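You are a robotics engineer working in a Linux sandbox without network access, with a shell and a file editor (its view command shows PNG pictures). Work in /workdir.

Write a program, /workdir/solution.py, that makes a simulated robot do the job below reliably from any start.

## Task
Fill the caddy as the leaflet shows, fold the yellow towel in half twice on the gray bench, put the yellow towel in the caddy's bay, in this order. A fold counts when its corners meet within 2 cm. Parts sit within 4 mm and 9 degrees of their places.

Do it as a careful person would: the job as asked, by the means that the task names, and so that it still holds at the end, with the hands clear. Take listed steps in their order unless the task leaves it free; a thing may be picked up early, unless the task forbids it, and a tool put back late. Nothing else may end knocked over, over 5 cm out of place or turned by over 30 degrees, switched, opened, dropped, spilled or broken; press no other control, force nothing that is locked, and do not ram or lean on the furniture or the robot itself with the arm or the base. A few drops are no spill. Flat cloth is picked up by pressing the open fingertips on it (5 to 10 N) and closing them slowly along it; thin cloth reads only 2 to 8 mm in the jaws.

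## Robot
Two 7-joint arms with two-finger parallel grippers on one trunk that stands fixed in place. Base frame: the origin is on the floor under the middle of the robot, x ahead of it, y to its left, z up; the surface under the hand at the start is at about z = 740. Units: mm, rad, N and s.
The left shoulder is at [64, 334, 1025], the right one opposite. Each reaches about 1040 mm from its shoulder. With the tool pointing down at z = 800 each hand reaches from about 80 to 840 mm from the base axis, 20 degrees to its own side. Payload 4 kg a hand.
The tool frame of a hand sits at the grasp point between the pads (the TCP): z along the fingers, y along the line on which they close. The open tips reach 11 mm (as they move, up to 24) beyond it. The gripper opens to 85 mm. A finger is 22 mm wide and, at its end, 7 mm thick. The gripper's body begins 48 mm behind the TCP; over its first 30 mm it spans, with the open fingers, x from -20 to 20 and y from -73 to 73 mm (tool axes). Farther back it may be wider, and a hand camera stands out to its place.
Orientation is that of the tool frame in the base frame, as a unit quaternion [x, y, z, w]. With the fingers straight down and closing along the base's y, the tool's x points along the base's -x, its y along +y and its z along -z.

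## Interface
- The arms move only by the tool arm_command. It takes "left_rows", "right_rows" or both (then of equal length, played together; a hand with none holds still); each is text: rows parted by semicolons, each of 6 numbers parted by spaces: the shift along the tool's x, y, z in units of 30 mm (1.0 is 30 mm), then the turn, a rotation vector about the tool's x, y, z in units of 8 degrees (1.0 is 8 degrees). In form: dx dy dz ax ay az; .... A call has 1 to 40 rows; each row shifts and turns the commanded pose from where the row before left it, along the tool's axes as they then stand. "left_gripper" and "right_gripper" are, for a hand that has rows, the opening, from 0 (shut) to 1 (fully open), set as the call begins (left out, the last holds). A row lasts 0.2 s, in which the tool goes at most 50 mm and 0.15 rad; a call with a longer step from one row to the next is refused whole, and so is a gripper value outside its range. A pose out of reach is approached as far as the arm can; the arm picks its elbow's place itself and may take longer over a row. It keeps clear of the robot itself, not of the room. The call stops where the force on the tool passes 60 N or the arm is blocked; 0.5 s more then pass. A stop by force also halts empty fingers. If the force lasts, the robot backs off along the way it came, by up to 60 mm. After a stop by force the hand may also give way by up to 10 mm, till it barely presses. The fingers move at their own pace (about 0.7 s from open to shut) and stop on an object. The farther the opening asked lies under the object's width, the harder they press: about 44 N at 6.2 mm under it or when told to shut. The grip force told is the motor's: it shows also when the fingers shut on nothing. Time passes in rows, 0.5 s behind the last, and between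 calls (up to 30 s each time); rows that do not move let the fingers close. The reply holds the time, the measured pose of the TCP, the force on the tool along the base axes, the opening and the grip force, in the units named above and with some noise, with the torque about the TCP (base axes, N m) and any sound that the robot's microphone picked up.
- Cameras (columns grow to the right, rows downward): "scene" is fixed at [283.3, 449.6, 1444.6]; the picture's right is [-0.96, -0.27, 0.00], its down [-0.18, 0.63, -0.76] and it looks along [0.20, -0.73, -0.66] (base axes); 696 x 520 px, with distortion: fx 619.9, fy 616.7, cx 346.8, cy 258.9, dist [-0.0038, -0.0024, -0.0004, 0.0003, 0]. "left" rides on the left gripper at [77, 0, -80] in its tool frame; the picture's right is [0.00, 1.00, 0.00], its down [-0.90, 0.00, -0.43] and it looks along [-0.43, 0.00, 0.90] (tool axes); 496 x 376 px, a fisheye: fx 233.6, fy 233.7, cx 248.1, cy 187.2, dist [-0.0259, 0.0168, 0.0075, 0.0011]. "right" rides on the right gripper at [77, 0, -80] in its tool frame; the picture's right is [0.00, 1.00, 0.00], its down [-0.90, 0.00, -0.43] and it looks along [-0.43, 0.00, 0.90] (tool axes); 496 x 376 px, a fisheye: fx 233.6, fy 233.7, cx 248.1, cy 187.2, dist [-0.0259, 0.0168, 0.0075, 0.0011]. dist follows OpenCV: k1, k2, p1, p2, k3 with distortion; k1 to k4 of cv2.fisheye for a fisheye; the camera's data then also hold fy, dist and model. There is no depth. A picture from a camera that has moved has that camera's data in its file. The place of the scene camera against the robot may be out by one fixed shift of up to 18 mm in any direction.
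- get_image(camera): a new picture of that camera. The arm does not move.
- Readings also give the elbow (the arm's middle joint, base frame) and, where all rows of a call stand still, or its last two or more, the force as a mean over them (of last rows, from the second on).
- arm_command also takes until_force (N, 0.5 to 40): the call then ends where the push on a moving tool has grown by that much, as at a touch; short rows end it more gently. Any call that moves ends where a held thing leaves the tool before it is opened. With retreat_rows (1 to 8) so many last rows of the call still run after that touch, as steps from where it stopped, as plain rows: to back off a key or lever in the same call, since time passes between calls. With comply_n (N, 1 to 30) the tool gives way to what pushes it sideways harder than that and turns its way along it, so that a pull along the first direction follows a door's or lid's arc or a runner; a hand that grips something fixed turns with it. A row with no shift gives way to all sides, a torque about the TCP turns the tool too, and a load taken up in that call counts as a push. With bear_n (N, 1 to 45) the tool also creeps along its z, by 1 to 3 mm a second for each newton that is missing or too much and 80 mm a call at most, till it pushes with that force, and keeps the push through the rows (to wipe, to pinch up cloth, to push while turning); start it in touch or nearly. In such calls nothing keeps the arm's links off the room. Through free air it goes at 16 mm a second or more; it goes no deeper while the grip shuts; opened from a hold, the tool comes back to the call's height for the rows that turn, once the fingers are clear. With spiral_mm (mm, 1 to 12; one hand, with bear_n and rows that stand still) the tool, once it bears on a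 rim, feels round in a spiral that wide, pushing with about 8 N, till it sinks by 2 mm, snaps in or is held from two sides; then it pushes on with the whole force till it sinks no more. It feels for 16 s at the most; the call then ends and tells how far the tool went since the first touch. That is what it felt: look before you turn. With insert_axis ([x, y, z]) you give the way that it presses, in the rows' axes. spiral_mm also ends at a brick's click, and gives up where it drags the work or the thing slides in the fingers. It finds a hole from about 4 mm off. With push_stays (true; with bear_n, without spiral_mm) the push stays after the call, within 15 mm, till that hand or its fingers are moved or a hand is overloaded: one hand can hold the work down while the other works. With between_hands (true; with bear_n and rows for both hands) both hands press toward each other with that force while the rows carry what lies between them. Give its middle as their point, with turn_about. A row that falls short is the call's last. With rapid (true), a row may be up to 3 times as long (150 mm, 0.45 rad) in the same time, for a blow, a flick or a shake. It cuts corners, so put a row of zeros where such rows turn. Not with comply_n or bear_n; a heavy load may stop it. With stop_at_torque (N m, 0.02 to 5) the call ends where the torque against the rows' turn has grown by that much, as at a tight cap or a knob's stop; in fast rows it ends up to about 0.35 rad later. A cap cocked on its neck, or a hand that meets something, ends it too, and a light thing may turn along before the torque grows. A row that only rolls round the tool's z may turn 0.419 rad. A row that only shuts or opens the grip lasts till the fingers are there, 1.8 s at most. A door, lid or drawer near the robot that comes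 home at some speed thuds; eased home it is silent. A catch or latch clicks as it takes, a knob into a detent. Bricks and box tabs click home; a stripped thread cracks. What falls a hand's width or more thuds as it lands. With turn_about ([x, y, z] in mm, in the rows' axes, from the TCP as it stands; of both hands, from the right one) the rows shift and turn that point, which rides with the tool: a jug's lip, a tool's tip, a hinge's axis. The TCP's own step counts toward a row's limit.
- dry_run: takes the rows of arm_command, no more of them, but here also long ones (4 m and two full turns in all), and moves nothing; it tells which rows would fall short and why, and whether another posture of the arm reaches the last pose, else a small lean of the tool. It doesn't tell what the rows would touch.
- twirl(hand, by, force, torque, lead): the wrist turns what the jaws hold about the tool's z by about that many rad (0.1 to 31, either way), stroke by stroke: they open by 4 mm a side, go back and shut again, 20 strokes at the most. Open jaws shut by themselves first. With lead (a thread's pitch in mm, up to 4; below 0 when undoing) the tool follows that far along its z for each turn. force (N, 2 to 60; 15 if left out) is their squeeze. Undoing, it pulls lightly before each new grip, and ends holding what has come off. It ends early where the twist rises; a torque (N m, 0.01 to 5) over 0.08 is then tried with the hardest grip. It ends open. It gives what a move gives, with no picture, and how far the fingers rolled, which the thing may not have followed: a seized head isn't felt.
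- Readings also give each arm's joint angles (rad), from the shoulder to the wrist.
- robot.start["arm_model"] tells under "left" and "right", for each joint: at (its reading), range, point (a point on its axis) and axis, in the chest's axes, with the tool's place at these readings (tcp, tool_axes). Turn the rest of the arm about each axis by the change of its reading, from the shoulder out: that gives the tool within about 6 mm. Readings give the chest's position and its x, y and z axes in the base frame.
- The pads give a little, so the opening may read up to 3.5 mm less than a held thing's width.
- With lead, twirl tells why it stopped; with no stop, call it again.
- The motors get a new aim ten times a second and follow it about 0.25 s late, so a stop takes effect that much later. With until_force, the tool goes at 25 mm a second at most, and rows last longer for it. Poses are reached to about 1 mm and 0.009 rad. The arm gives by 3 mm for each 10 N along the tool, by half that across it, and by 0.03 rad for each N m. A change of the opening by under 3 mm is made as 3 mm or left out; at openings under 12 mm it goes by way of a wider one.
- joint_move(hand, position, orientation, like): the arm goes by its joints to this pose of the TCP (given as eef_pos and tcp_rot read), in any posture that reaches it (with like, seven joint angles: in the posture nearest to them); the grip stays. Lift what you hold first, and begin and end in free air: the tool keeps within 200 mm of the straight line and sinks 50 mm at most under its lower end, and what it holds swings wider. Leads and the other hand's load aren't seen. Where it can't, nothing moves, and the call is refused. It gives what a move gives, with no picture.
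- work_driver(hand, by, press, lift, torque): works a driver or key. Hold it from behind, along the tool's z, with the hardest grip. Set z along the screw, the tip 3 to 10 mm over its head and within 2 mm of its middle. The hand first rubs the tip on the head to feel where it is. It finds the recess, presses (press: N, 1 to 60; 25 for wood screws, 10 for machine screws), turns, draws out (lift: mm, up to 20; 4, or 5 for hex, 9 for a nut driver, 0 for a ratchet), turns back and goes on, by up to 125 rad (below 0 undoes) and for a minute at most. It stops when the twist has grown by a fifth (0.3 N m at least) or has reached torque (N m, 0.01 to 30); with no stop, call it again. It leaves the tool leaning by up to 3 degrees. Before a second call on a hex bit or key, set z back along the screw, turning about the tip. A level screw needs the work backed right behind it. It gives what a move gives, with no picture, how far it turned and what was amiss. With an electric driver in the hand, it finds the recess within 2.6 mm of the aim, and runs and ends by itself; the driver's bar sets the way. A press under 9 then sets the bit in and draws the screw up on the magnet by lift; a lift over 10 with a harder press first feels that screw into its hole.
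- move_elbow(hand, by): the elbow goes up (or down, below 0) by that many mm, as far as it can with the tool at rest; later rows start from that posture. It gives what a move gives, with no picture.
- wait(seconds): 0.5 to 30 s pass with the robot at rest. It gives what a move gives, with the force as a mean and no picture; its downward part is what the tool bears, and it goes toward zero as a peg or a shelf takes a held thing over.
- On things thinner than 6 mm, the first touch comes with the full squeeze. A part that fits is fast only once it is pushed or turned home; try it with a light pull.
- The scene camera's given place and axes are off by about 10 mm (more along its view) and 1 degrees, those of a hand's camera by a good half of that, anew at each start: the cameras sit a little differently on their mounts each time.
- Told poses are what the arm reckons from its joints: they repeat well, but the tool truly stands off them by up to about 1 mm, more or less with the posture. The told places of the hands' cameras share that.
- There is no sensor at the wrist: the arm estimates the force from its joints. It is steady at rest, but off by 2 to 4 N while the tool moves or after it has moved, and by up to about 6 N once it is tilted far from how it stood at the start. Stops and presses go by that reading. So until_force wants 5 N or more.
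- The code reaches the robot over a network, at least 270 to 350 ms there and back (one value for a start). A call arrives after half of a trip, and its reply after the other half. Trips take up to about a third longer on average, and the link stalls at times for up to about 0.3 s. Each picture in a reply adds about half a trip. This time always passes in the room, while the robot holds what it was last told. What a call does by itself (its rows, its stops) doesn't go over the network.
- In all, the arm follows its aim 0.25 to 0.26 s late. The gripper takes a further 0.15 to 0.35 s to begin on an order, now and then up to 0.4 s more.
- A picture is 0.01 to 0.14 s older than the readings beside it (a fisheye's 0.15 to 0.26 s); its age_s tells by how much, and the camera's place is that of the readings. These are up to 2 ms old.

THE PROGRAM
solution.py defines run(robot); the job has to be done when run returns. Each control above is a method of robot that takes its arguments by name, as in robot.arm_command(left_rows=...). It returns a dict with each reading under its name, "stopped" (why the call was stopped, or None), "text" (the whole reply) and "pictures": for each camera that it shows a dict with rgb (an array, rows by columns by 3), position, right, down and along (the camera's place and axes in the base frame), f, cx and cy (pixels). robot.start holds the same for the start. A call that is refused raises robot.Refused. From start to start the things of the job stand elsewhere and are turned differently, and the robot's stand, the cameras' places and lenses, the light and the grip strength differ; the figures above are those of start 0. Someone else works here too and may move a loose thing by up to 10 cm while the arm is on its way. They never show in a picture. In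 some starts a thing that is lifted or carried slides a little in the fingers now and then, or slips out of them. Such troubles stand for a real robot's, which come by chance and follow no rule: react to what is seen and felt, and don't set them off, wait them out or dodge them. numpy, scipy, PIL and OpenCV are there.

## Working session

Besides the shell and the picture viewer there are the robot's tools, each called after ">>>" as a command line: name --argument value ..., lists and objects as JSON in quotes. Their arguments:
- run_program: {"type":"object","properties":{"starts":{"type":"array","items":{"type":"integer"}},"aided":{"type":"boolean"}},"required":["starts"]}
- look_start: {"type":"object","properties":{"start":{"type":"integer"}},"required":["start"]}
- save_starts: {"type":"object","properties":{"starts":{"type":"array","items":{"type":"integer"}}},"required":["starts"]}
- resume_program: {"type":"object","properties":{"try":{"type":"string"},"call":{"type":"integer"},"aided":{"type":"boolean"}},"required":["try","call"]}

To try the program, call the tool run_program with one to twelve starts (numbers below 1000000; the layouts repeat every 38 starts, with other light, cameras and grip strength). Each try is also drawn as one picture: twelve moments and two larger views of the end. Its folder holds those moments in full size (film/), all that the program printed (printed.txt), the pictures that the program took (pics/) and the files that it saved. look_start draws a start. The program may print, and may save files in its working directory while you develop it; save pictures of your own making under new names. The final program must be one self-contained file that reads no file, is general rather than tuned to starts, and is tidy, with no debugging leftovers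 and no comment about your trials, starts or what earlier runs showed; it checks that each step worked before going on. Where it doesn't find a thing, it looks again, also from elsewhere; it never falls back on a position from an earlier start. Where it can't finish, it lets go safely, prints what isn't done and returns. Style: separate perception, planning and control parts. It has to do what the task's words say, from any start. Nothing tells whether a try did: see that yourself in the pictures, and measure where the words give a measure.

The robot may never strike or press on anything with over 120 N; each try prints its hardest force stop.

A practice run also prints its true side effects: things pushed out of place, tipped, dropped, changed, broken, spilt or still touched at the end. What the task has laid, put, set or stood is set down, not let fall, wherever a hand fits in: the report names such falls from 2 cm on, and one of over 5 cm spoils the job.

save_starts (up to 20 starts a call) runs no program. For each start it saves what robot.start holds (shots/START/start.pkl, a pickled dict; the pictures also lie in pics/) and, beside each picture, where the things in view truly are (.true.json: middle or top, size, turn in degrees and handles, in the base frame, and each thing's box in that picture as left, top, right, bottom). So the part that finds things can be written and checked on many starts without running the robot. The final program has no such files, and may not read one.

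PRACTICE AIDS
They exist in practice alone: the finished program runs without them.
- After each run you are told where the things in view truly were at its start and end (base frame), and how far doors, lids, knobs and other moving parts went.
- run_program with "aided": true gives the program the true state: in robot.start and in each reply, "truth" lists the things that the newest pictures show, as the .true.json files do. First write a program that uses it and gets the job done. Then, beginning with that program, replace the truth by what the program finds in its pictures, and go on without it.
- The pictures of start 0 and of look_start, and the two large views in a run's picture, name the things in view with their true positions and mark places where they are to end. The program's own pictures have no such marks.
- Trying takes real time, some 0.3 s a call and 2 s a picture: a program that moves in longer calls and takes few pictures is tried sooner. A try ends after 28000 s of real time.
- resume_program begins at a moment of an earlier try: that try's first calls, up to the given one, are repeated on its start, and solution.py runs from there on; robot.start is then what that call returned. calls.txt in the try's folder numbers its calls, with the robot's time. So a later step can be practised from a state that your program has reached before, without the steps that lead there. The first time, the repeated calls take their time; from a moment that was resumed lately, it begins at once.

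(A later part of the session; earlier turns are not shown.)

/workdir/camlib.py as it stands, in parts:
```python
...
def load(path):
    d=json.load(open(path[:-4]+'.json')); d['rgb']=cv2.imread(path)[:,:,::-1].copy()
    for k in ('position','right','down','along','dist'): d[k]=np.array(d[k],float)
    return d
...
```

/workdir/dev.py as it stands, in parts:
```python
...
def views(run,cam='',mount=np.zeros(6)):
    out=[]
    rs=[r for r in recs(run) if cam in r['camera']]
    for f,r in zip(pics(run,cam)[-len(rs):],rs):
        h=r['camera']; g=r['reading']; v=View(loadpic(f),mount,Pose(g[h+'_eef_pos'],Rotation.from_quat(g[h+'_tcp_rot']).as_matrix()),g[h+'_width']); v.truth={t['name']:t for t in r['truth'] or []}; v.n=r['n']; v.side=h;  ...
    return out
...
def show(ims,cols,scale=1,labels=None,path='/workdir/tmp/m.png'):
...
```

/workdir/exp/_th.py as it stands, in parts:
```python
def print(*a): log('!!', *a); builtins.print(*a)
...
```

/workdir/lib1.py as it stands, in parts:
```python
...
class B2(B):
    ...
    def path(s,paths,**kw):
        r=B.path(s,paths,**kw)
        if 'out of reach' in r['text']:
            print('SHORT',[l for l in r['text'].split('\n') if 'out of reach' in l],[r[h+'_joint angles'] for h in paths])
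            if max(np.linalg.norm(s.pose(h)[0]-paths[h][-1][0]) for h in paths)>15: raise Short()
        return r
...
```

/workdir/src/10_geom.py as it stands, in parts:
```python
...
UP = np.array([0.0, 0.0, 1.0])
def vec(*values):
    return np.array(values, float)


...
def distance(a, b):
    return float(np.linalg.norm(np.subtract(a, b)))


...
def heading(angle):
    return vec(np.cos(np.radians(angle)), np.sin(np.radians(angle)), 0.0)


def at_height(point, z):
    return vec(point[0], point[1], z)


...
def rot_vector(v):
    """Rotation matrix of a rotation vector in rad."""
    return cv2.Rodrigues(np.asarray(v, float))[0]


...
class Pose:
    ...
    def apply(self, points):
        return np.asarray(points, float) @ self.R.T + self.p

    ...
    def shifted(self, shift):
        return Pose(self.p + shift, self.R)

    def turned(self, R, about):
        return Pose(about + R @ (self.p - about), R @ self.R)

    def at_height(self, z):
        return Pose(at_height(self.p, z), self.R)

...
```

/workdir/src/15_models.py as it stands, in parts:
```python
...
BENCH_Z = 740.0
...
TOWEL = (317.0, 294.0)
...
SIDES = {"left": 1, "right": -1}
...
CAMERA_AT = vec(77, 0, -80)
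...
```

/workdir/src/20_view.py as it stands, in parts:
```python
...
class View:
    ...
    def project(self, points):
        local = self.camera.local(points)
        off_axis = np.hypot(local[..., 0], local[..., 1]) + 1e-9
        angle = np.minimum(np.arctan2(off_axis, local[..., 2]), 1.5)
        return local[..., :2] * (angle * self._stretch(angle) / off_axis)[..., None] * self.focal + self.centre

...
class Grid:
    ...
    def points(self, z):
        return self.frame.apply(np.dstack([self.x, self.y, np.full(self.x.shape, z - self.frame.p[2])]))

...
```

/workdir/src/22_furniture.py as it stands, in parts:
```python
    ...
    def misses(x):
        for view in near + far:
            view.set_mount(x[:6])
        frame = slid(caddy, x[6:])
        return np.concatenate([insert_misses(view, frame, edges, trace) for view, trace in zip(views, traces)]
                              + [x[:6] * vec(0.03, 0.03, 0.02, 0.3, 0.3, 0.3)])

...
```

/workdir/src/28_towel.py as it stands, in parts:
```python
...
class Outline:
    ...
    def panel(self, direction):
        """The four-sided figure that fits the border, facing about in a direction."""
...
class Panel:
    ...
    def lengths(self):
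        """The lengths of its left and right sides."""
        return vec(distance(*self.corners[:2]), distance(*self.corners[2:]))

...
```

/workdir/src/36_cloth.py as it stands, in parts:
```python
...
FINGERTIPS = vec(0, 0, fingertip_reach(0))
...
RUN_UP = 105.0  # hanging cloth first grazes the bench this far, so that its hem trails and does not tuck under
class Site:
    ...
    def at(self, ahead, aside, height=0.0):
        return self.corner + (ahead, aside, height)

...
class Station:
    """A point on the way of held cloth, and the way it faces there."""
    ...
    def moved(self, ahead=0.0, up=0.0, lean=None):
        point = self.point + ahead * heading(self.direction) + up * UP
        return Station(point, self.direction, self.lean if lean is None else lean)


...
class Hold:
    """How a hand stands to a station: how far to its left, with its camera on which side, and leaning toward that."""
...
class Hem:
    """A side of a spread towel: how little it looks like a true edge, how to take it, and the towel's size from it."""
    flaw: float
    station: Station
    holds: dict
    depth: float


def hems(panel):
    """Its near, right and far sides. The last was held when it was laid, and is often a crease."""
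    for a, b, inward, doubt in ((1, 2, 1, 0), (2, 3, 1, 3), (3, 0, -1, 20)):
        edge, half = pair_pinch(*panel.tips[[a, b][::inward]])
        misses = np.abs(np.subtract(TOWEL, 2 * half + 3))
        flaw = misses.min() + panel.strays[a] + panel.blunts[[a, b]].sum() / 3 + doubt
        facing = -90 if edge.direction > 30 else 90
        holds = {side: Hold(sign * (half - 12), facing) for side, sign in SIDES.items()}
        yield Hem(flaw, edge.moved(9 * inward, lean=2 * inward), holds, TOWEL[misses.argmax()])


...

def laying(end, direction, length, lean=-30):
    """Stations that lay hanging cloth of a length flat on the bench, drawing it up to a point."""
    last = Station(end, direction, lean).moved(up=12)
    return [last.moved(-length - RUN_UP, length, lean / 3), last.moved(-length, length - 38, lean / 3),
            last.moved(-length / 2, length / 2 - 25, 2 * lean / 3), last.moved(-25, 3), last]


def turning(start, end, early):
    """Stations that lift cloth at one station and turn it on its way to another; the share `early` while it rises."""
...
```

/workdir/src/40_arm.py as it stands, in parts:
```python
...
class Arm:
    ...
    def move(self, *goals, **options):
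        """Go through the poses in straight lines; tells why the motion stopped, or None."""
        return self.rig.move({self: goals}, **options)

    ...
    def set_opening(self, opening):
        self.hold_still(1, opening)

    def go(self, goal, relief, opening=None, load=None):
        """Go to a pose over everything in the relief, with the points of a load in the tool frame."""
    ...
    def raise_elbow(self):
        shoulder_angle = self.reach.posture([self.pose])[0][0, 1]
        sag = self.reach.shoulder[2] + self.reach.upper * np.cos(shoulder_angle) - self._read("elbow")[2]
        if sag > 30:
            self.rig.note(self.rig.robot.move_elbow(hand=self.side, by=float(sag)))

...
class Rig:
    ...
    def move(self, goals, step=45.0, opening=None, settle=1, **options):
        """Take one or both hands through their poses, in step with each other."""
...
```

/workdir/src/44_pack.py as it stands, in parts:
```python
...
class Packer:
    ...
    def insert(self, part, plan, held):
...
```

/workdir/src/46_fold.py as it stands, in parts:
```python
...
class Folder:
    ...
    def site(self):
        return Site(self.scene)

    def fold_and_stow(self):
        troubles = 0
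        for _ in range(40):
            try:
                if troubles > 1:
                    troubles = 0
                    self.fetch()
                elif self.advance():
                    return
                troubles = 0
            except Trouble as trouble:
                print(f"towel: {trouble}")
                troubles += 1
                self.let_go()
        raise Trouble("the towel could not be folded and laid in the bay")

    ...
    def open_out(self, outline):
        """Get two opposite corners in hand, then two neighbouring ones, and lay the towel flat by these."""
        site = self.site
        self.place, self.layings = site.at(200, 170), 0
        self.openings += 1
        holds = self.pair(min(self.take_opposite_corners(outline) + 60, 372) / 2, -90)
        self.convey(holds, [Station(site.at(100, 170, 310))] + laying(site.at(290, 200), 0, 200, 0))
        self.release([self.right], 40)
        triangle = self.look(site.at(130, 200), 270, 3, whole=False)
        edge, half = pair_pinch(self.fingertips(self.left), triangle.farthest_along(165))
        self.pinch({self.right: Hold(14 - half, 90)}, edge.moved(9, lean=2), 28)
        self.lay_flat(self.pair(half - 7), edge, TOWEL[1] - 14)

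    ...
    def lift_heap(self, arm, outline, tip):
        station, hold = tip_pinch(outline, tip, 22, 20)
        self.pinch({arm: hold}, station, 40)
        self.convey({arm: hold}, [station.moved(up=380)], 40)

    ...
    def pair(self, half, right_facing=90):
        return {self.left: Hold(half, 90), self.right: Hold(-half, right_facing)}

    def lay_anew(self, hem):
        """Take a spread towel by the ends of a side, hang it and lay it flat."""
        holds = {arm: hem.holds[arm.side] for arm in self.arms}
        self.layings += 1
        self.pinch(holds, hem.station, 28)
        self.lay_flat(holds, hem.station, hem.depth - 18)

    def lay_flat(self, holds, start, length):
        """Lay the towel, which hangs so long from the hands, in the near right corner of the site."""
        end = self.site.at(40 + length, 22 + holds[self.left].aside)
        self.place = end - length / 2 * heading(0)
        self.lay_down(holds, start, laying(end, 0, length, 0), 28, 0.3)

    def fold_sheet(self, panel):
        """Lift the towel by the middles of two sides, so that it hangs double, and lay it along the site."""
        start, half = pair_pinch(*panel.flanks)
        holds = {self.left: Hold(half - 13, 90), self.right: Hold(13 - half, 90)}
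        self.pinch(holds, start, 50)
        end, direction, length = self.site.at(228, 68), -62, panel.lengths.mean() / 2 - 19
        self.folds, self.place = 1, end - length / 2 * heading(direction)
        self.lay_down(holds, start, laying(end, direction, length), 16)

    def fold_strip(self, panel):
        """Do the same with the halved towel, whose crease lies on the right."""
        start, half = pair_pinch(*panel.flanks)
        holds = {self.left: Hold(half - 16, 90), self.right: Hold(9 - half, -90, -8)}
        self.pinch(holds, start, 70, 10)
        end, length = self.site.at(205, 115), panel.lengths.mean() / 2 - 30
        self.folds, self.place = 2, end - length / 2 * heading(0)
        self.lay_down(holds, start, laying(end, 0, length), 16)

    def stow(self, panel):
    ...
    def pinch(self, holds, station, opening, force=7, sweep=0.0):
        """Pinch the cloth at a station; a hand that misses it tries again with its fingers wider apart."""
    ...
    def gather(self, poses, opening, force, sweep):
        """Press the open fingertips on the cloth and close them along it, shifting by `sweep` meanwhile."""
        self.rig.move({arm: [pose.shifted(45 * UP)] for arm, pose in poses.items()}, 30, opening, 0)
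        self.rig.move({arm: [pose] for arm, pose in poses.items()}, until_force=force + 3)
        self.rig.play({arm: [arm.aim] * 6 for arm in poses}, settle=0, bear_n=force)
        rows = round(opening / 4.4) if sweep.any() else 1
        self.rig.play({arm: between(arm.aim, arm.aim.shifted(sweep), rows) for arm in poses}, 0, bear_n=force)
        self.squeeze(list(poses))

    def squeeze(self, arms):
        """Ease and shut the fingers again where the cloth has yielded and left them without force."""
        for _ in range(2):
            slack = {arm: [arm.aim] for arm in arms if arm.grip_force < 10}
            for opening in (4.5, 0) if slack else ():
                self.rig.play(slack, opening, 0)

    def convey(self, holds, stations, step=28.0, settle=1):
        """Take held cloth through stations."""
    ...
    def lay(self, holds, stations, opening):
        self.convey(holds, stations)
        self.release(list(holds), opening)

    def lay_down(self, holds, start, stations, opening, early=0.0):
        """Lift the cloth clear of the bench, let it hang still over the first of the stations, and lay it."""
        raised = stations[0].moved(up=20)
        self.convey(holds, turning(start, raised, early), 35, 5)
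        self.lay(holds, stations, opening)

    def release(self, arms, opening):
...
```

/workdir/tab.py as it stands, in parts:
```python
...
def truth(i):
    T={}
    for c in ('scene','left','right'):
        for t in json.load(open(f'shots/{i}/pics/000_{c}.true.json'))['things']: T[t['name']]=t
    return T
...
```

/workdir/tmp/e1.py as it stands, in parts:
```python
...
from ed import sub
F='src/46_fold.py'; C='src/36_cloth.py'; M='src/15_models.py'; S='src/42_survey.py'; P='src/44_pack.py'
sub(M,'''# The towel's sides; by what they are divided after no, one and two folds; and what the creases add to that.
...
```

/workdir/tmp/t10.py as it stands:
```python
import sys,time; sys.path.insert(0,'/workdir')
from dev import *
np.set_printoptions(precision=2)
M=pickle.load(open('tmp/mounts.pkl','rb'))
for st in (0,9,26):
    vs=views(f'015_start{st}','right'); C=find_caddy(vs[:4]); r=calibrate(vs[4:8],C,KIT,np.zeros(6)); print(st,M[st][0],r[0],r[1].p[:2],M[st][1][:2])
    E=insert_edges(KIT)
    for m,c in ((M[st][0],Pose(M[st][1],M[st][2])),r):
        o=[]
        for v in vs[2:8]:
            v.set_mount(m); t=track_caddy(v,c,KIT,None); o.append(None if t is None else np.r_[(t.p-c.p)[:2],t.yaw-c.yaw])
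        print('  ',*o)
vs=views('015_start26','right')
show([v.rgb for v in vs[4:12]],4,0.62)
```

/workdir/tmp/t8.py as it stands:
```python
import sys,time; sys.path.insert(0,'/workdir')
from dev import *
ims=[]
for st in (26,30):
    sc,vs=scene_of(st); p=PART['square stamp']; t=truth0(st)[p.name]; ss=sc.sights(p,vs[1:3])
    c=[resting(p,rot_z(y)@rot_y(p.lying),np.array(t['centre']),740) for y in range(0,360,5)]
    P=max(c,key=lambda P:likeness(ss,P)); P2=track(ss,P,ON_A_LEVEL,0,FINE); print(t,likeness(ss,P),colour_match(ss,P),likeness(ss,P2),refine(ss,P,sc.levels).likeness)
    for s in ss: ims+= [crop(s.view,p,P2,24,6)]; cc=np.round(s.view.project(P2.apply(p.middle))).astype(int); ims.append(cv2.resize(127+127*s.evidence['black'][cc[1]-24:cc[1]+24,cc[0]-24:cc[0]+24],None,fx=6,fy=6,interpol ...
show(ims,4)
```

```bash
cd /workdir; cat > tmp/zc.py <<'E'
import sys; sys.path.insert(0,'/workdir')
from dev import *
# zc.py cols run:n:k ... : zoom on true corner k in picture n
ims=[];L=[]
for a in sys.argv[2:]:
    run,n,k=a.split(':'); v=[v for v in views(run) if v.n==int(n)][0]
    c=np.array(v.truth['yellow towel']['own_corners'][int(k)],float); u=v.project(c); r=int(45*233/distance(c,v.tool.apply(CAMERA_AT)))+4
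    x,y=int(u[0]),int(u[1]); im=np.pad(np.float32(v.rgb),((80,80),(80,80),(0,0)))[y+80-r:y+80+r,x+80-r:x+80+r]
    im=cv2.resize(im,(340,340),interpolation=cv2.INTER_CUBIC); lo,hi=np.percentile(im,(1,99.5)); im=np.uint8(np.clip((im-lo)/(hi-lo)*255,0,255)).copy()
    cv2.circle(im,(170,170),3,(255,0,0),1); ims.append(im); L.append(f'{a} z{c[2]-740:.0f}')
show(ims,int(sys.argv[1]),1,L)
E
python3 tmp/zc.py 4 046_start29:79:1 046_start29:79:0 046_start22:97:1 046_start22:97:2 046_start22:123:1 046_start22:123:2 046_start22:110:2 046_start22:110:3; sed -n 60,75p runs/046_start13/log.txt | cut -c1-250;  grep -n "pinch r w3.1" -A14 runs/046_start3/log.txt | cut -c1-250
```

```text
  #50 arm_c t117.6 r279 r[ 514.3  -28.2 1156. ] F[-2.1  0.2 -1.9] w85.3/0 q[-2.3  2.   1.6  0.8  3. ] {'right_gripper': 1.0} 
  #51 arm_c t118.9 r283 r[ 500.2  -81.4 1160.6] F[-2.1  2.3 -1.1] w85.3/0 q[-2.4  2.   1.5  0.9  3.1]  
  #52 arm_c t120.8 r288 l[ 514.4  166.9 1396.7] F[-0.3  2.2  2.3] w2.0/21 q[-0.1  1.4 -1.4  1.6 -1.5]  
46:!!   pinch r w3.1 at[115,138] corner 11
47-  #39 arm_c t89.0 r184 r[ 449.8  215.  1139.2] F[ 1.   0.6 -0.5] w2.7/28 q[-0.3  0.5  0.3  1.6  0.7]  
48-  #40 arm_c t95.0 r207 r[ 513.4  181.1 1397. ] F[ 0.6 -1.8 -4.5] w2.3/28 q[-1.9  1.3  1.   0.5  3.1]  
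49-  #41 arm_c t98.6 r222 l[ 388.9  368.5 1146.6] F[ 0.7 -0.5 -2.4] w85.3/0 q[ 0.3  1.8 -1.   2.  -0.7] {'left_gripper': 1.0} 
50-#42 img left
51-  #43 arm_c t101.2 r230 l[ 552.1  412.4 1144.7] F[ 1.   0.7 -2.5] w85.3/0 q[-0.1  1.3 -1.1  1.9 -1. ] {'left_gripper': 1.0} 
52-#44 img left
53-  #45 arm_c t103.3 r239 l[ 469.9  390.7 1144.3] F[ 0.6 -2.6 -2. ] w85.3/0 q[-0.1  1.6 -1.1  1.9 -0.9] {'left_gripper': 1.0} 
54-#46 img left
55-!!   tip [-62,34,-303] true [-71,27,-320]
56-  #47 arm_c t106.5 r249 l[ 457.6  240.  1093.4] F[ 0.5 -0.4 -2. ] w85.3/0 q[-0.2  2.  -1.2  1.6 -0.6]  
57-  #48 arm_c t108.7 r256 l[ 457.6  240.4 1093.5] F[ 0.5 -0.5 -1.9] w2.1/29 q[-0.2  2.  -1.2  1.6 -0.6] {'left_gripper': 0.0} 
58-!!   caught l w2.1 L309 corner1 [24,0,9] z [1179,1069,1191,1404]
59-  #49 arm_c t113.0 r271 l[ 513.1  225.7 1396.8] F[ 1.7  0.  -3.9] w2.1/29 q[-0.2  1.3 -1.4  1.7 -1.5] r[ 514.3   27.3 1152.2] F[-1.5 -1.2 -1.2] w2.3/29 q[-1.9  2.   1.7  0.4  2.8]  
60-  #50 arm_c t115.0 r278 r[ 514.2   27.7 1151.8] F[-1.8 -0.8 -4.6] w85.3/0 q[-1.9  2.   1.7  0.4  2.8] {'right_gripper': 1.0} 
```

View /workdir/tmp/m.png

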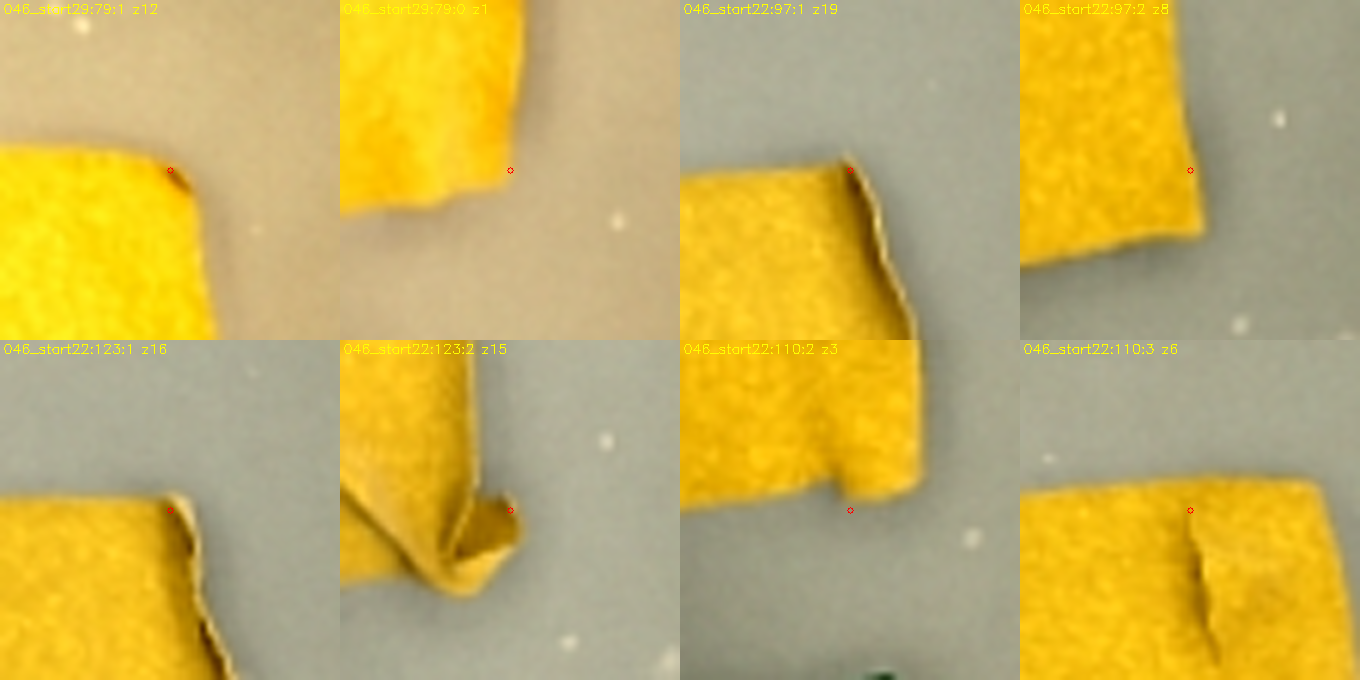

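```bash
cd /workdir; cat exp/t8.py exp/t10.py | cut -c1-240; grep "^  #" runs/027_start7/log.txt | cut -c1-200 | head -30; grep -B1 -A3 "pinch r w4.1" runs/046_start13/log.txt | head; grep -A3 "pinch r w7.5" runs/046_start13/log.txt | cut -c1-200;  grep -A3 "pinch r w2.9" runs/046_start29/log.txt | cut -c1-200; grep -A3 "pinch l w2.2 at.102" runs/046_start22/log.txt | cut -c1-200
```

```text
def spread(spy):
    C = corners(spy); return max(distance(a, b) for a in C for b in C)
def run(robot):
    spy = Spy(robot); rig = Rig(spy); L, R = rig.left, rig.right; X = vec(1, 0, 0); Y = vec(0, 1, 0)
    R.look(); xm = 555; yl, yr = 121 - 15, -9 + 9; W = yl - yr; yc = (yl + yr) / 2; op = 60; S = (-5, -5)
    home = L.pose; tip = home.apply(vec(0, 0, 24))
    for name, pose in (('same', home), ('shift', home.shifted(4 * X)), ('yaw', home.turned(rot_z(15), tip)), ('tilt', home.turned(rot_y(12), tip).shifted(2 * UP)), ('tilt-', home.turned(rot_y(-12), tip).shifted(2 * UP))):
        L.set_opening(18); L.move(pose); L.set_opening(0); L.move(home); L.look(); print(name, L.width)
        if L.width < 6.5: break
    P = lambda x, z, lean=0: pr([x, yc, z], 0, W, lean, S)
    both(rig, [P(xm, 930), P(430, 945)], step=15, settle=6, opening=0); state(spy, rig, 'hang'); R.look(); L.look()
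    both(rig, [P(440, 905), P(590, 790), P(620, 772)], step=15, settle=2); state(spy, rig, 'laid'); R.look(); L.look()
    still2(rig, 1, 16); state(spy, rig, 'opened')
    both(rig, [P(622, 780), P(650, 786), P(660, 830)], step=8)
    look_over(spy, rig, 'fold2', [540, yc]); print('spread', spread(spy))
def run(robot):
    spy = Spy(robot); rig = Rig(spy); L, R = rig.left, rig.right; X = vec(1, 0, 0); Y = vec(0, 1, 0)
    R.look(); go1(L, Pose([690, 130, 900], hand_down(90))); go1(R, Pose([420, 110, 900], hand_down(90)))
    def cs(tag):
        C = corners(spy).round().astype(int).tolist(); print(tag, 'R', R.width, C[0], C[1], ' L', L.width, C[3], C[2])
    for force, op, *vs in eval(open('/workdir/tmp/trials').read()):
        C = corners(spy); g = []; sh = {}
        for arm, s, (inset, side, tilt, share) in zip((L, R), (1, -1), vs):
            two = C[np.argsort(-s * C[:, 0])[:2]]; y, x = two[:, 1].min(), s * (s * two[:, 0]).max()
            g.append(Pose([x - s * (inset + op / 2), y - side, 748], rot_y(s * tilt) @ hand_down(90)).backed(fingertip_reach(op)))
            sh[arm] = -s * share * (op - 4) * X
        cs(f'{force} {op} {vs}\n!!     before')
        both(rig, [tuple(p.at_height(830) for p in g), g], step=25, opening=op)
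        still2(rig, 6, bear_n=force); n = int(round(op / 4.4))
        rig.play({a: between(a.aim, a.aim.shifted(sh[a]), n) for a in (L, R)}, 0, 1, bear_n=force); cs('    pinch '); L.look(); R.look()
        h = L.pose, R.pose
        for dz, dx in ((12, 0), (70, 15)):
            both(rig, [(h[0].shifted(dz * UP - dx * X), h[1].shifted(dz * UP + dx * X))], step=15, opening=0); cs(f'    up {dz}')
        L.look(); R.look()
        both(rig, [h], step=15)
        rig.play({a: between(a.aim, a.aim.shifted(-sh[a]), n) for a in (L, R)}, op, 1, bear_n=force)
        both(rig, [tuple(p.at_height(830) for p in g)], step=15); L.look(); R.look()
    cs('end')
  #2 arm_c t201.8 r19 l[555.5 105.2 768.2] F[-0.3 -2.   2.6] w18.4 q[-0.4  1.5  0.3  0.7 -2.2] {'left_gripper': 0.21} 
  #3 arm_c t203.0 r26 l[555.3 105.6 767.8] F[-0.4 -3.5  7.4] w18.4 q[-0.4  1.5  0.3  0.7 -2.2]  
  #4 arm_c t205.3 r37 l[554.9 106.1 767.7] F[-0.1 -3.   6.7] w10.1 q[-0.4  1.5  0.3  0.7 -2.2] {'left_gripper': 0.0} 
  #5 arm_c t206.6 r42 l[555.1 105.9 767.7] F[-0.5 -2.4  7.8] w10.1 q[-0.3  1.5  0.3  0.7 -2.2]  
  #7 arm_c t213.3 r73 l[554.9 105.6 768.3] F[ 0.7 -2.   2.1] w16.7 q[-0.3  1.5  0.3  0.7 -2.2] {'left_gripper': 0.21} 
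  #8 arm_c t214.5 r78 l[558.7 105.4 767.6] F[-0.1 -0.9  5.7] w16.7 q[-0.4  1.5  0.3  0.8 -2.2]  
  #9 arm_c t216.1 r86 l[559.9 105.6 767.8] F[-0.3 -0.7  6.3] w9.1 q[-0.4  1.5  0.3  0.7 -2.2] {'left_gripper': 0.0} 
  #10 arm_c t217.3 r90 l[556.8 106.  767.8] F[ 0.2 -2.8  6. ] w9.1 q[-0.3  1.5  0.3  0.7 -2.2]  
  #12 arm_c t219.9 r101 l[556.7 105.8 768.1] F[-1.1 -1.9  2.5] w18.1 q[-0.3  1.5  0.3  0.7 -2.2] {'left_gripper': 0.21} 
  #13 arm_c t221.3 r108 l[555.2 105.4 767.6] F[ 0.4 -1.3  5.6] w18.1 q[-0.3  1.6  0.2  0.7 -2.4]  
  #14 arm_c t222.7 r114 l[553.8 105.1 767.9] F[-0.5 -0.3  7.4] w9.1 q[-0.3  1.6  0.2  0.7 -2.4] {'left_gripper': 0.0} 
  #15 arm_c t224.1 r119 l[554.3 104.9 767.8] F[-1.1  0.1  8.2] w9.1 q[-0.3  1.5  0.3  0.7 -2.2]  
  #17 arm_c t226.4 r129 l[554.1 104.7 768.1] F[-0.3 -0.3  1.5] w18.4 q[-0.3  1.5  0.3  0.7 -2.2] {'left_gripper': 0.21} 
  #18 arm_c t227.9 r138 l[560.7 105.6 769.3] F[ 0.  -1.9  7.7] w18.4 q[-0.4  1.3  0.2  1.1 -2.1]  
  #19 arm_c t229.9 r147 l[560.9 105.4 768.7] F[-1.  -0.6  6.1] w3.6 q[-0.4  1.2  0.2  1.1 -2.1] {'left_gripper': 0.0} 
  #20 arm_c t231.3 r156 l[555.2 104.8 768.6] F[-1.  -2.1  8.5] w3.6 q[-0.3  1.5  0.2  0.7 -2.1]  
  #22 arm_c t237.8 r189 l[429.  105.6 942.4] F[-0.4 -3.6 -0.3] w3.6 q[-0.4  1.7  0.1  1.  -2.2] r[429.6  -0.2 940.7] F[ 1.7  7.  -0.5] w3.2 q[ 0.9  1.6 -0.6  1.2 -1.8] {'left_gripper': 0.0, 'right_gri
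  #25 arm_c t243.8 r217 l[619.  104.3 775.7] F[-3.3 -4.9  9. ] w4.0 q[-0.3  1.3  0.2  0.9 -2.1] r[618.6  -1.5 773.1] F[ 1.3  4.8 -0.1] w3.2 q[ 0.7  1.1 -0.8  1.2 -1.6]  
  #28 arm_c t247.5 r236 l[618.9 103.3 780.6] F[-0.8  0.7  0.3] w15.6 q[-0.3  1.2  0.2  0.9 -2.1] r[618.2  -1.1 774.5] F[ 1.5 -0.1 -2.1] w16.3 q[ 0.7  1.1 -0.8  1.2 -1.6] {'left_gripper': 0.19, 'right_
  #29 arm_c t250.8 r244 l[660.3 111.3 819. ] F[-1.1 -1.7  1.2] w15.6 q[-0.3  1.   0.2  1.1 -2. ] r[660.1  -3.4 828.4] F[ 0.8  2.3 -2.3] w16.3 q[ 0.7  0.8 -0.8  1.4 -1.7]  
  #30 arm_c t252.2 r245 l[660.3 111.1 888.4] F[0.3 0.6 1.7] w15.6 q[-0.3  0.9  0.2  1.3 -2. ] r[660.6  -4.5 898.6] F[ 0.4  0.7 -2.9] w16.3 q[ 0.8  0.7 -0.7  1.5 -1.8]  
  #31 arm_c t255.4 r248 l[ 450.1  479.3 1001.1] F[-0.5  0.  -1.4] w15.6 q[-0.3  1.6  0.1  1.2 -1.3]  
  #32 arm_c t257.2 r250 r[540.   -7.7 960.5] F[ 1.7 -0.6 -1.3] w85.1 q[ 0.9  0.9 -0.5  1.6 -1.9] {'right_gripper': 1.0} 
  #27 arm_c t58.8 r92 r[343.9  85.3 768.5] F[-1.3 -1.1  6.6] w4.1/21 q[-0.3  1.6  0.4  0.7 -0.1] {'bear_n': 7, 'right_gripper': 0.0} 
!!   pinch r w4.1 at[64,61] corner 18
  #28 arm_c t62.0 r105 r[ 343.9   83.8 1141.7] F[-0.2 -0.4 -0.5] w3.7/20 q[-0.4  0.9  0.2  1.8  0. ]  
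  #29 arm_c t68.5 r133 r[609.8  83.3 775.9] F[-1.4 -2.4 -1.1] w3.7/21 q[-0.3  0.7  0.2  1.3 -0.1]  
  #30 arm_c t70.3 r140 r[609.6  83.4 776.1] F[-1.3 -2.3 -1.6] w40.5/0 q[-0.3  0.7  0.2  1.3 -0.1] {'right_gripper': 0.47} 
!!   pinch r w7.5 at[133,128] corner 37
  #39 arm_c t89.6 r193 r[ 411.3  149.3 1139.9] F[-2.4 -1.8 -0.7] w2.0/21 q[-0.3  0.5  0.3  1.9  0.2]  
  #40 arm_c t96.3 r214 r[ 512.9  122.1 1397.7] F[-2.3  2.3 -2.5] w1.7/21 q[-2.   1.4  1.1  0.6  3.1]  
  #41 arm_c t100.2 r225 l[ 386.7  309.7 1141.6] F[2.4 0.6 2. ] w85.3/0 q[ 0.3  2.  -1.1  2.  -0.5] {'left_gripper': 1.0} 
!!   pinch r w2.9 at[175,65] corner 10
  #26 arm_c t58.5 r92 r[ 515.5  -44.8 1140.1] F[1.1 0.6 0.3] w2.9/39 q[-0.2  0.7  0.1  1.8  0.3]  
  #27 arm_c t64.7 r115 r[ 513.8  -13.2 1396.5] F[-0.4  1.4 -3.7] w2.9/39 q[-0.1  1.5 -1.5  1.2 -1.5]  
  #28 arm_c t68.5 r128 l[ 388.5  176.  1142.1] F[-0.7  3.1 -2.2] w85.3/0 q[ 0.4  2.3 -1.3  1.8 -0.5] {'left_gripper': 1.0} 
!!   pinch l w2.2 at[102,170] corner 46
  #40 arm_c t93.3 r192 l[ 392.7  111.3 1141.6] F[0.5 0.6 1.6] w2.2/44 q[ 0.7  1.3 -0.2  1.6 -1.4]  
  #41 arm_c t97.7 r207 l[ 515.6   82.8 1395. ] F[-0.4 -0.8  2.6] w2.2/44 q[ 0.9  1.5 -1.6  1.6 -1.5]  
  #42 arm_c t102.0 r219 r[ 553.  -149.7 1141.7] F[ 0.7  1.  -0.1] w85.1/0 q[ 0.   1.8 -1.5  1.5 -0.8] {'right_gripper': 1.0} 
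```

```bash
cd /workdir; cat tmp/mock.py; cat dev.py | head -70; python3 - <<'E'
import pickle,glob
for f in sorted(glob.glob('/workdir/runs/04[56]*/scene.pkl')):
    d=pickle.load(open(f,'rb')); print(f, [round(x) for x in d['bench']], d['frames'][0][0].round())
E
```

```text
import sys; sys.path.insert(0,'/workdir')
from dev import *
def segd(a,b,c,d):
    s=np.linspace(0,1,12)[:,None]; return np.linalg.norm((a+(b-a)*s)[:,None]-(c+(d-c)*s)[None],axis=2).min()
def links(reach,pose):
    w=pose.p-reach.hand*pose.R[:,2]; t=w-reach.shoulder; d=min(np.linalg.norm(t),734.9); al=unit(t)
    rise=np.arccos((reach.upper**2+d*d-reach.fore**2)/(2*reach.upper*d)); e=reach.shoulder+reach.upper*(np.cos(rise)*al+np.sin(rise)*unit(UP-al*al[2]))
    return [(reach.shoulder,e,55),(e,w,50),(w,pose.backed(110).p,46),(pose.backed(110).p,pose.p,20),(pose.apply(vec(40,0,-105)),pose.apply(vec(80,0,-105)),22)]
class Fake(Outline):
    def __init__(s,corners):
        c=np.array(corners); b=np.vstack([np.linspace(p,q,int(distance(p,q)/1.5),endpoint=False) for p,q in zip(c,np.roll(c,-1,0))])
        Outline.__init__(s,b,[])
        assert s.area>0
def rect(c,d,l,w): return Fake([c+rot_z(d)@vec(a*l/2,b*w/2,0) for a,b in ((1,1),(-1,1),(-1,-1),(1,-1))])
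class MRig(Rig):
    def __init__(s,st):
        class R: pass
        R.start=st; s.robot=R; s.reading=dict(st); s.left,s.right=Arm(s,'left'),Arm(s,'right'); s.tag=''; s.stats={}
        for a in (s.left,s.right): s.put(a,PARKED[a.side],a.reach.posture([PARKED[a.side]])[0][0]); s.reading[a.side+'_finger_force']=40; s.reading[a.side+'_width']=3
    def put(s,a,p,q):
        s.reading.update({a.side+'_eef_pos':p.p,a.side+'_tcp_rot':Rotation.from_matrix(p.R).as_quat(),a.side+'_joint angles':q,a.side+'_elbow':[0,0,2000]}); a.aim=p
    def play(s,paths,opening=None,settle=1,**o):
        st=s.stats.setdefault(s.tag,[9,999,0,0]); n=len(next(iter(paths.values()))); st[3]+=0.2*(n+settle)+1
        if o.get('until_force')==6: n=max(1,n//2)
        for k in range(n):
            for a,path in paths.items():
                sl,q=a.reach.follow([path[k]],a.joints); old=st[0]; st[0]=min(st[0],sl); s.put(a,path[k],q)
                if sl<0<=old: print('  SLACK',s.tag,sys._getframe(2).f_code.co_name,sys._getframe(3).f_code.co_name,a.side,k,n,path[k].p,path[k].R[:,2],round(path[k].yaw),q)
                if 'bear_n' in o: st[2]=max(st[2],np.degrees(np.arccos(-path[k].R[2,2])))
            oc=st[1]
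            if k%2==0: st[1]=min(st[1],min(segd(a,b,c,d)-r-r2 for a,b,r in links(s.left.reach,s.left.aim) for c,d,r2 in links(s.right.reach,s.right.aim)))
            if st[1]<10<=oc: print('  CLEAR',s.tag,sys._getframe(2).f_code.co_name,k,n,s.left.aim.p,s.left.aim.R[:,2],s.right.aim.p,s.right.aim.R[:,2])
Arm.look=lambda s:None
def regroup(s,goal,onward=None): print('REGROUP',s.side,s.rig.tag); s.rig.put(s,goal,s.reach.posture([goal])[0][0])
Arm.regroup=regroup
Q=[]
LL=[]
import dev; dev.hanging_tip=lambda v,top,b: top-vec(20,10,LL.pop()); dev.find_towel=lambda *a: Q.pop(0)()
def sim(i,swap=False):
    rig=MRig(pickle.load(open(f'shots/{i}/start.pkl','rb'))); be=bench_true(i); C=caddy_true(i)
    if i==21: be=(395,1175,-810,570)
    if i==24: be=(245,1025,-910,470)
    sc=Scene(be,C,Pose([500,-700,740]),Pose([be[0]+570,be[2]+690,740])); F=Folder(rig,sc); S=F.site
    A,B=TOWEL[::-1] if not swap else TOWEL
    tw=at_height(truth0(i)['yellow towel']['centre'],740)
    rig.tag='fetch'; Q[:]=[lambda:rect(tw,30,150,150)]; F.fetch()
    for tag,shape in (('openR',[S.at(330,60),S.at(240,210),S.at(110,200),S.at(170,70)]),('openL',[S.at(330,160),S.at(240,410),S.at(110,200),S.at(170,170)])):
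        rig.tag=tag; F.rest(F.left); Q[:]=[lambda:Fake([S.at(290,390),S.at(80,180),S.at(290,0)])]; LL[:]=[380,100,100,300,100,100]
        F.open_out(Fake(shape))
    for k in range(3):
        rig.tag='relay'+'NRF'[k]; Q[:]=[lambda:0]*9; Q[0]=lambda:rect(F.place,0,A,B); F.rest(F.left); o=F.look(F.place,400,3); F.lay_anew(list(hems(o.panel(0)))[k])
    for tag,d,l,w in (('fold1',0,A,B),('fold2',28,B,A/2),('stow',0,B/2,A/2),('end',-90,B/2,A/2)):
        rig.tag=tag; Q[0]=lambda:rect(F.place,d,l,w); F.advance()
    print(i,S.corner[:2].round(),' '.join(f'{k} {v[0]:.2f}/{v[1]:.0f}/{v[2]:.0f}' for k,v in rig.stats.items()), [round(v[3]) for v in rig.stats.values()] if i==3 else '')
for f in [0]:
    dev.watch_caddy=lambda *a:0
    for i in eval(sys.argv[1]): sim(i,len(sys.argv)>2)
import glob,pickle,json,sys,os
_src=''.join(open(f).read() for f in sorted(glob.glob('/workdir/src/[0-8]*.py')))
exec(compile(_src,'src','exec'))
np.set_printoptions(precision=1,suppress=True,linewidth=170)
def loadpic(path):
    d=json.load(open(path[:-4]+'.json')); d['rgb']=cv2.imread(path)[:,:,::-1].copy(); return d
def pics(run,cam=''):
    fs=sorted(glob.glob(f'/workdir/runs/{run}/pics/*{cam}.png'),key=lambda x:int(x.split('/')[-1].split('_')[0]))
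    return [f for f in fs if not f.split('/')[-1].startswith('000')]
def views(run,cam='',mount=np.zeros(6)):
    out=[]
    rs=[r for r in recs(run) if cam in r['camera']]
    for f,r in zip(pics(run,cam)[-len(rs):],rs):
        h=r['camera']; g=r['reading']; v=View(loadpic(f),mount,Pose(g[h+'_eef_pos'],Rotation.from_quat(g[h+'_tcp_rot']).as_matrix()),g[h+'_width']); v.truth={t['name']:t for t in r['truth'] or []}; v.n=r['n']; v.side=h; out.append(v)
    return out
def u8(a): return np.clip(a,0,255).astype(np.uint8)
def recs(run): return pickle.load(open(f'/workdir/runs/{run}/rec.pkl','rb'))
def truth0(i):
    T={}
    for c in ('scene','left','right'):
        for t in json.load(open(f'/workdir/shots/{i%38}/pics/000_{c}.true.json'))['things']: T[t['name']]=t
    return T
def plane(v,P,x0,x1,y0,y1,res,z=0):
    X,Y=np.meshgrid(np.arange(x1,x0,-res),np.arange(y1,y0,-res),indexing='ij')
    m=v.project(P.apply(np.stack([X,Y,0*X+z],-1))).astype(np.float32)
    return u8(cv2.remap(v.rgb,m[...,0],m[...,1],cv2.INTER_CUBIC))
def show(ims,cols,scale=1,labels=None,path='/workdir/tmp/m.png'):
    h=max(i.shape[0] for i in ims); w=max(i.shape[1] for i in ims); rows=-(-len(ims)//cols)
    M=np.zeros((rows*h,cols*w,3),np.uint8)
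    for k,i in enumerate(ims):
        i=u8(i)
        if i.ndim==2: i=np.dstack([i]*3)
        M[k//cols*h:k//cols*h+i.shape[0],k%cols*w:k%cols*w+i.shape[1]]=i[:,:,::-1]
    M=cv2.resize(M,None,fx=scale,fy=scale,interpolation=cv2.INTER_AREA if scale<1 else cv2.INTER_CUBIC)
    for k,l in enumerate(labels or []): cv2.putText(M,str(l),(int(k%cols*w*scale)+3,int(k//cols*h*scale)+13),0,0.45,(0,255,255),1)
    cv2.imwrite(path,M)
def caddy_true(i):
    t=truth0(i)['green caddy']; return Pose([*t['centre'][:2],740],rot_z(t['yaw']+90))
def true_pose(part,t):
    R=rot_z(t['yaw']+90)
    return Pose(np.array(t['centre'])-R@part.middle*[1,1,0]-[0,0,t['centre'][2]-t['foot_top_z'][0]],R)
def draw(v,part,pose,im,k=1,o=(0,0),col=(0,255,0)):
    for vert,c in part.pieces:
        h=cv2.convexHull(((v.project(pose.apply(vert))-o+0.5)*k-0.5).astype(np.float32)); cv2.polylines(im,[np.round(h*16).astype(np.int32)],True,col,1,cv2.LINE_AA,4)
def crop(v,part,pose,half=40,k=3,more=()):
    c=np.round(v.project(pose.apply(part.middle))).astype(int)-half
    im=cv2.warpAffine(u8(v.rgb),np.float32([[k,0,(0.5-c[0])*k-0.5],[0,k,(0.5-c[1])*k-0.5]]),(2*half*k,2*half*k),flags=cv2.INTER_CUBIC)
    draw(v,part,pose,im,k,c)
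    for p in more: draw(v,part,p,im,k,c,(255,0,255))
    return im
PART={p.name:p for p in KIT}
def scene_of(st):
    M=pickle.load(open('/workdir/tmp/mounts.pkl','rb')); m,cp,cR=M[st]; C=Pose(cp,cR); vs=views(f'011_start{st}','right',m)[:4]
    be=find_bench(vs); L=find_leaflet(vs,C) or Pose([be[0]+570,be[2]+690,740])
    return Scene(be,C,find_board(vs,C),L),vs
import re
def mount_of(run):
    for l in open(f'/workdir/runs/{run}/log.txt'):
        if l.startswith('> mount'): return np.array(eval(l[8:]))
def events(run,pat):
    out=[];last=None
    for l in open(f'/workdir/runs/{run}/log.txt'):
        m=re.match(r'#(\d+) img',l)
        if m: last=int(m.group(1))
        if re.search(pat,l): out.append((last,l.strip()))
    return out
def bench_true(i):
    T=truth0(i)
    if 'gray bench' not in T:
        return (345.,1125.,-860.,520.)
/workdir/runs/045_start13/scene.pkl [194, 974, -858, 522] [ 469. -143.  740.]
/workdir/runs/045_start26/scene.pkl [294, 1074, -898, 482] [ 488. -240.  740.]
/workdir/runs/045_start3/scene.pkl [342, 1122, -810, 570] [ 557. -109.  740.]
/workdir/runs/045_start9/scene.pkl [294, 1074, -910, 470] [ 520. -208.  740.]
/workdir/runs/046_start13/scene.pkl [194, 974, -858, 522] [ 469. -143.  740.]
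/workdir/runs/046_start22/scene.pkl [294, 1074, -910, 470] [ 501. -236.  740.]
/workdir/runs/046_start29/scene.pkl [342, 1122, -1010, 370] [ 568. -318.  740.]
/workdir/runs/046_start3/scene.pkl [342, 1122, -810, 570] [ 557. -108.  740.]
```

```bash
cd /workdir; cp -r src tmp/src_046; python3 - <<'E'
import sys; sys.path.insert(0,'tmp'); from ed import sub
sub('src/40_arm.py',"by=float(sag)))","by=float(min(sag, 400))))")
C='src/36_cloth.py'; F='src/46_fold.py'
sub(C,'''    """A side of a spread towel: how little it looks like a true edge, how to take it, and the towel's size from it."""
    flaw: float
    station: Station
    holds: dict
    depth: float
''','''    """A side of a spread towel: how little it looks like a true edge, how to take it, and which way it points."""
    flaw: float
    station: Station
    holds: dict
    way: int  # 1 if it points ahead of the station, -1 if back
''')
sub(C,'''        misses = np.abs(np.subtract(TOWEL, 2 * half + 3))
        flaw = misses.min() + panel''','''        flaw = np.abs(np.subtract(TOWEL, 2 * half + 3)).min() + panel''')
sub(C,"holds, TOWEL[misses.argmax()])","holds, -inward)")
sub(C,'''def laying(end, direction, length, lean=-30):
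    """Stations that lay hanging cloth of a length flat on the bench, drawing it up to a point."""
    last = Station(end, direction, lean).moved(up=12)
    return [last.moved(-length - RUN_UP, length, lean / 3), last.moved(-length, length - 38, lean / 3),
            last.moved(-length / 2, length / 2 - 25, 2 * lean / 3), last.moved(-25, 3), last]
''','''def laying(last, length, way=1, trail=0.0):
    """Stations that lay hanging cloth of a length flat on the bench, drawing it ahead or back to the last one.

    At first the fingers lean by `trail` against the way they go.
    """
    first = -way * trail
    return [last.moved(-way * (length + RUN_UP), length, first), last.moved(-way * length, length - 38, first),
            last.moved(-way * length / 2, length / 2 - 25, (first + last.lean) / 2), last.moved(-way * 25, 3), last]
''')
sub(F,"            except Trouble as trouble:","            except (Trouble, self.rig.robot.Refused) as trouble:")
sub(F,"laying(site.at(290, 200), 0, 200, 0))","laying(Station(site.at(290, 200, 12)), 200))")
sub(F,"self.lay_flat(self.pair(half - 7), edge, TOWEL[1] - 14)","self.lay_flat(self.pair(half - 7), edge, 1)")
sub(F,"self.convey({arm: hold}, [station.moved(up=380)], 40)","self.convey({arm: Hold()}, [Station(station.point + 380 * UP)], 40)")
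sub(F,"self.lay_flat(holds, hem.station, hem.depth - 18)","self.lay_flat(holds, hem.station, hem.way)")
sub(F,'''    def lay_flat(self, holds, start, length):
        """Lay the towel, which hangs so long from the hands, in the near right corner of the site."""
        end = self.site.at(40 + length, 22 + holds[self.left].aside)
        self.place = end - length / 2 * heading(0)
        self.lay_down(holds, start, laying(end, 0, length, 0), 28, 0.3)
''','''    def lay_flat(self, holds, start, way):
        """Hang the towel by the ends of a hem and lay it in the near right corner of the site, going ahead or back."""
        self.convey(holds, turning(start, Station(self.site.at(180 - 200 * way, 170, 330)), 0.3), 35, 0)
        half = self.tauten()
        holds = {arm: replace(hold, aside=SIDES[arm.side] * half) for arm, hold in holds.items()}
        length = TOWEL[int(2 * half + 24 > np.mean(TOWEL))] - 24
        self.place = self.site.at(35 + length / 2, 22 + half)
        self.put_down(holds, length, way)

    def put_down(self, holds, length, way):
        last = Station(self.place + vec(way * length / 2, 0, 12))
        self.lay(holds, laying(last, length, way), 28)

    def tauten(self):
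        """Draw the hands apart until the cloth between them is taut; tells half their distance."""
        room = max(TOWEL) - 12 - distance(*map(self.fingertips, self.arms))
        self.rig.move({arm: [arm.aim.shifted(SIDES[arm.side] * room / 2 * heading(90))] for arm in self.arms},
                      2, until_force=6)
        return distance(*map(self.fingertips, self.arms)) / 2 - 2
''')
sub(F,'''        end, direction, length = self.site.at(228, 68), -62, panel.lengths.mean() / 2 - 19
        self.folds, self.place = 1, end - length / 2 * heading(direction)
        self.lay_down(holds, start, laying(end, direction, length), 16)
''','''        self.lay_doubled(holds, start, Station(self.site.at(228, 68, 12), -62, -30), panel.lengths.mean() / 2 - 19)
''')
sub(F,'''        self.pinch(holds, start, 70, 10)
        end, length = self.site.at(205, 115), panel.lengths.mean() / 2 - 30
        self.folds, self.place = 2, end - length / 2 * heading(0)
        self.lay_down(holds, start, laying(end, 0, length), 16)
''','''        self.pinch(holds, start.moved(-3), 70, 10)
        self.lay_doubled(holds, start, Station(self.site.at(205, 115, 12), 0, -30), panel.lengths.mean() / 2 - 30)
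''')
sub(F,'''    def lay_down(self, holds, start, stations, opening, early=0.0):
        """Lift the cloth clear of the bench, let it hang still over the first of the stations, and lay it."""
        raised = stations[0].moved(up=20)
        self.convey(holds, turning(start, raised, early), 35, 5)
        self.lay(holds, stations, opening)
''','''    def lay_doubled(self, holds, start, last, length):
        """Lift the cloth until it hangs double and so long, let it come to rest, and lay it up to the last station."""
        stations = laying(last, length, trail=25)
        self.folds, self.place = self.folds + 1, at_height(last.moved(-length / 2).point, BENCH_Z)
        self.convey(holds, turning(start, stations[0].moved(up=20), 0), 35, 5)
        self.lay(holds, stations, 16)
''')
sub(F,'''        self.squeeze(list(poses))

''','''        for arm in poses:
            if arm.width > (5.5, 5.5, 10)[self.folds]:
                self.unjam(arm)
        self.squeeze(list(poses))

    @staticmethod
    def unjam(arm):
        """Tip over a pleat that stands crosswise between the pads and holds them apart."""
        upright = arm.aim
        tipped = upright.turned(rot_vector(0.24 * upright.R[:, 0]), upright.apply(FINGERTIPS)).shifted(3 * UP)
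        arm.move(tipped, opening=18)
        arm.set_opening(0)
        arm.move(upright, settle=0)

''')
E
cat src/00_head.py; grep -n "replace" src/*.py | head
```

```text
"""Fill the caddy, fold the yellow towel twice on the bench and lay it in the caddy's bay."""
import itertools
from dataclasses import dataclass, replace
from functools import lru_cache, partial

import cv2
import numpy as np
from scipy import ndimage
from scipy.optimize import least_squares, minimize
from scipy.spatial.transform import Rotation

src/00_head.py:3:from dataclasses import dataclass, replace
src/26_scene.py:104:        self.parts[part] = replace(old, pose=pose, likeness=max(scores))
src/44_pack.py:130:            grip = replace(plan.grip, tool=held.inverse())
src/46_fold.py:164:        holds = {arm: replace(hold, aside=SIDES[arm.side] * half) for arm, hold in holds.items()}
```

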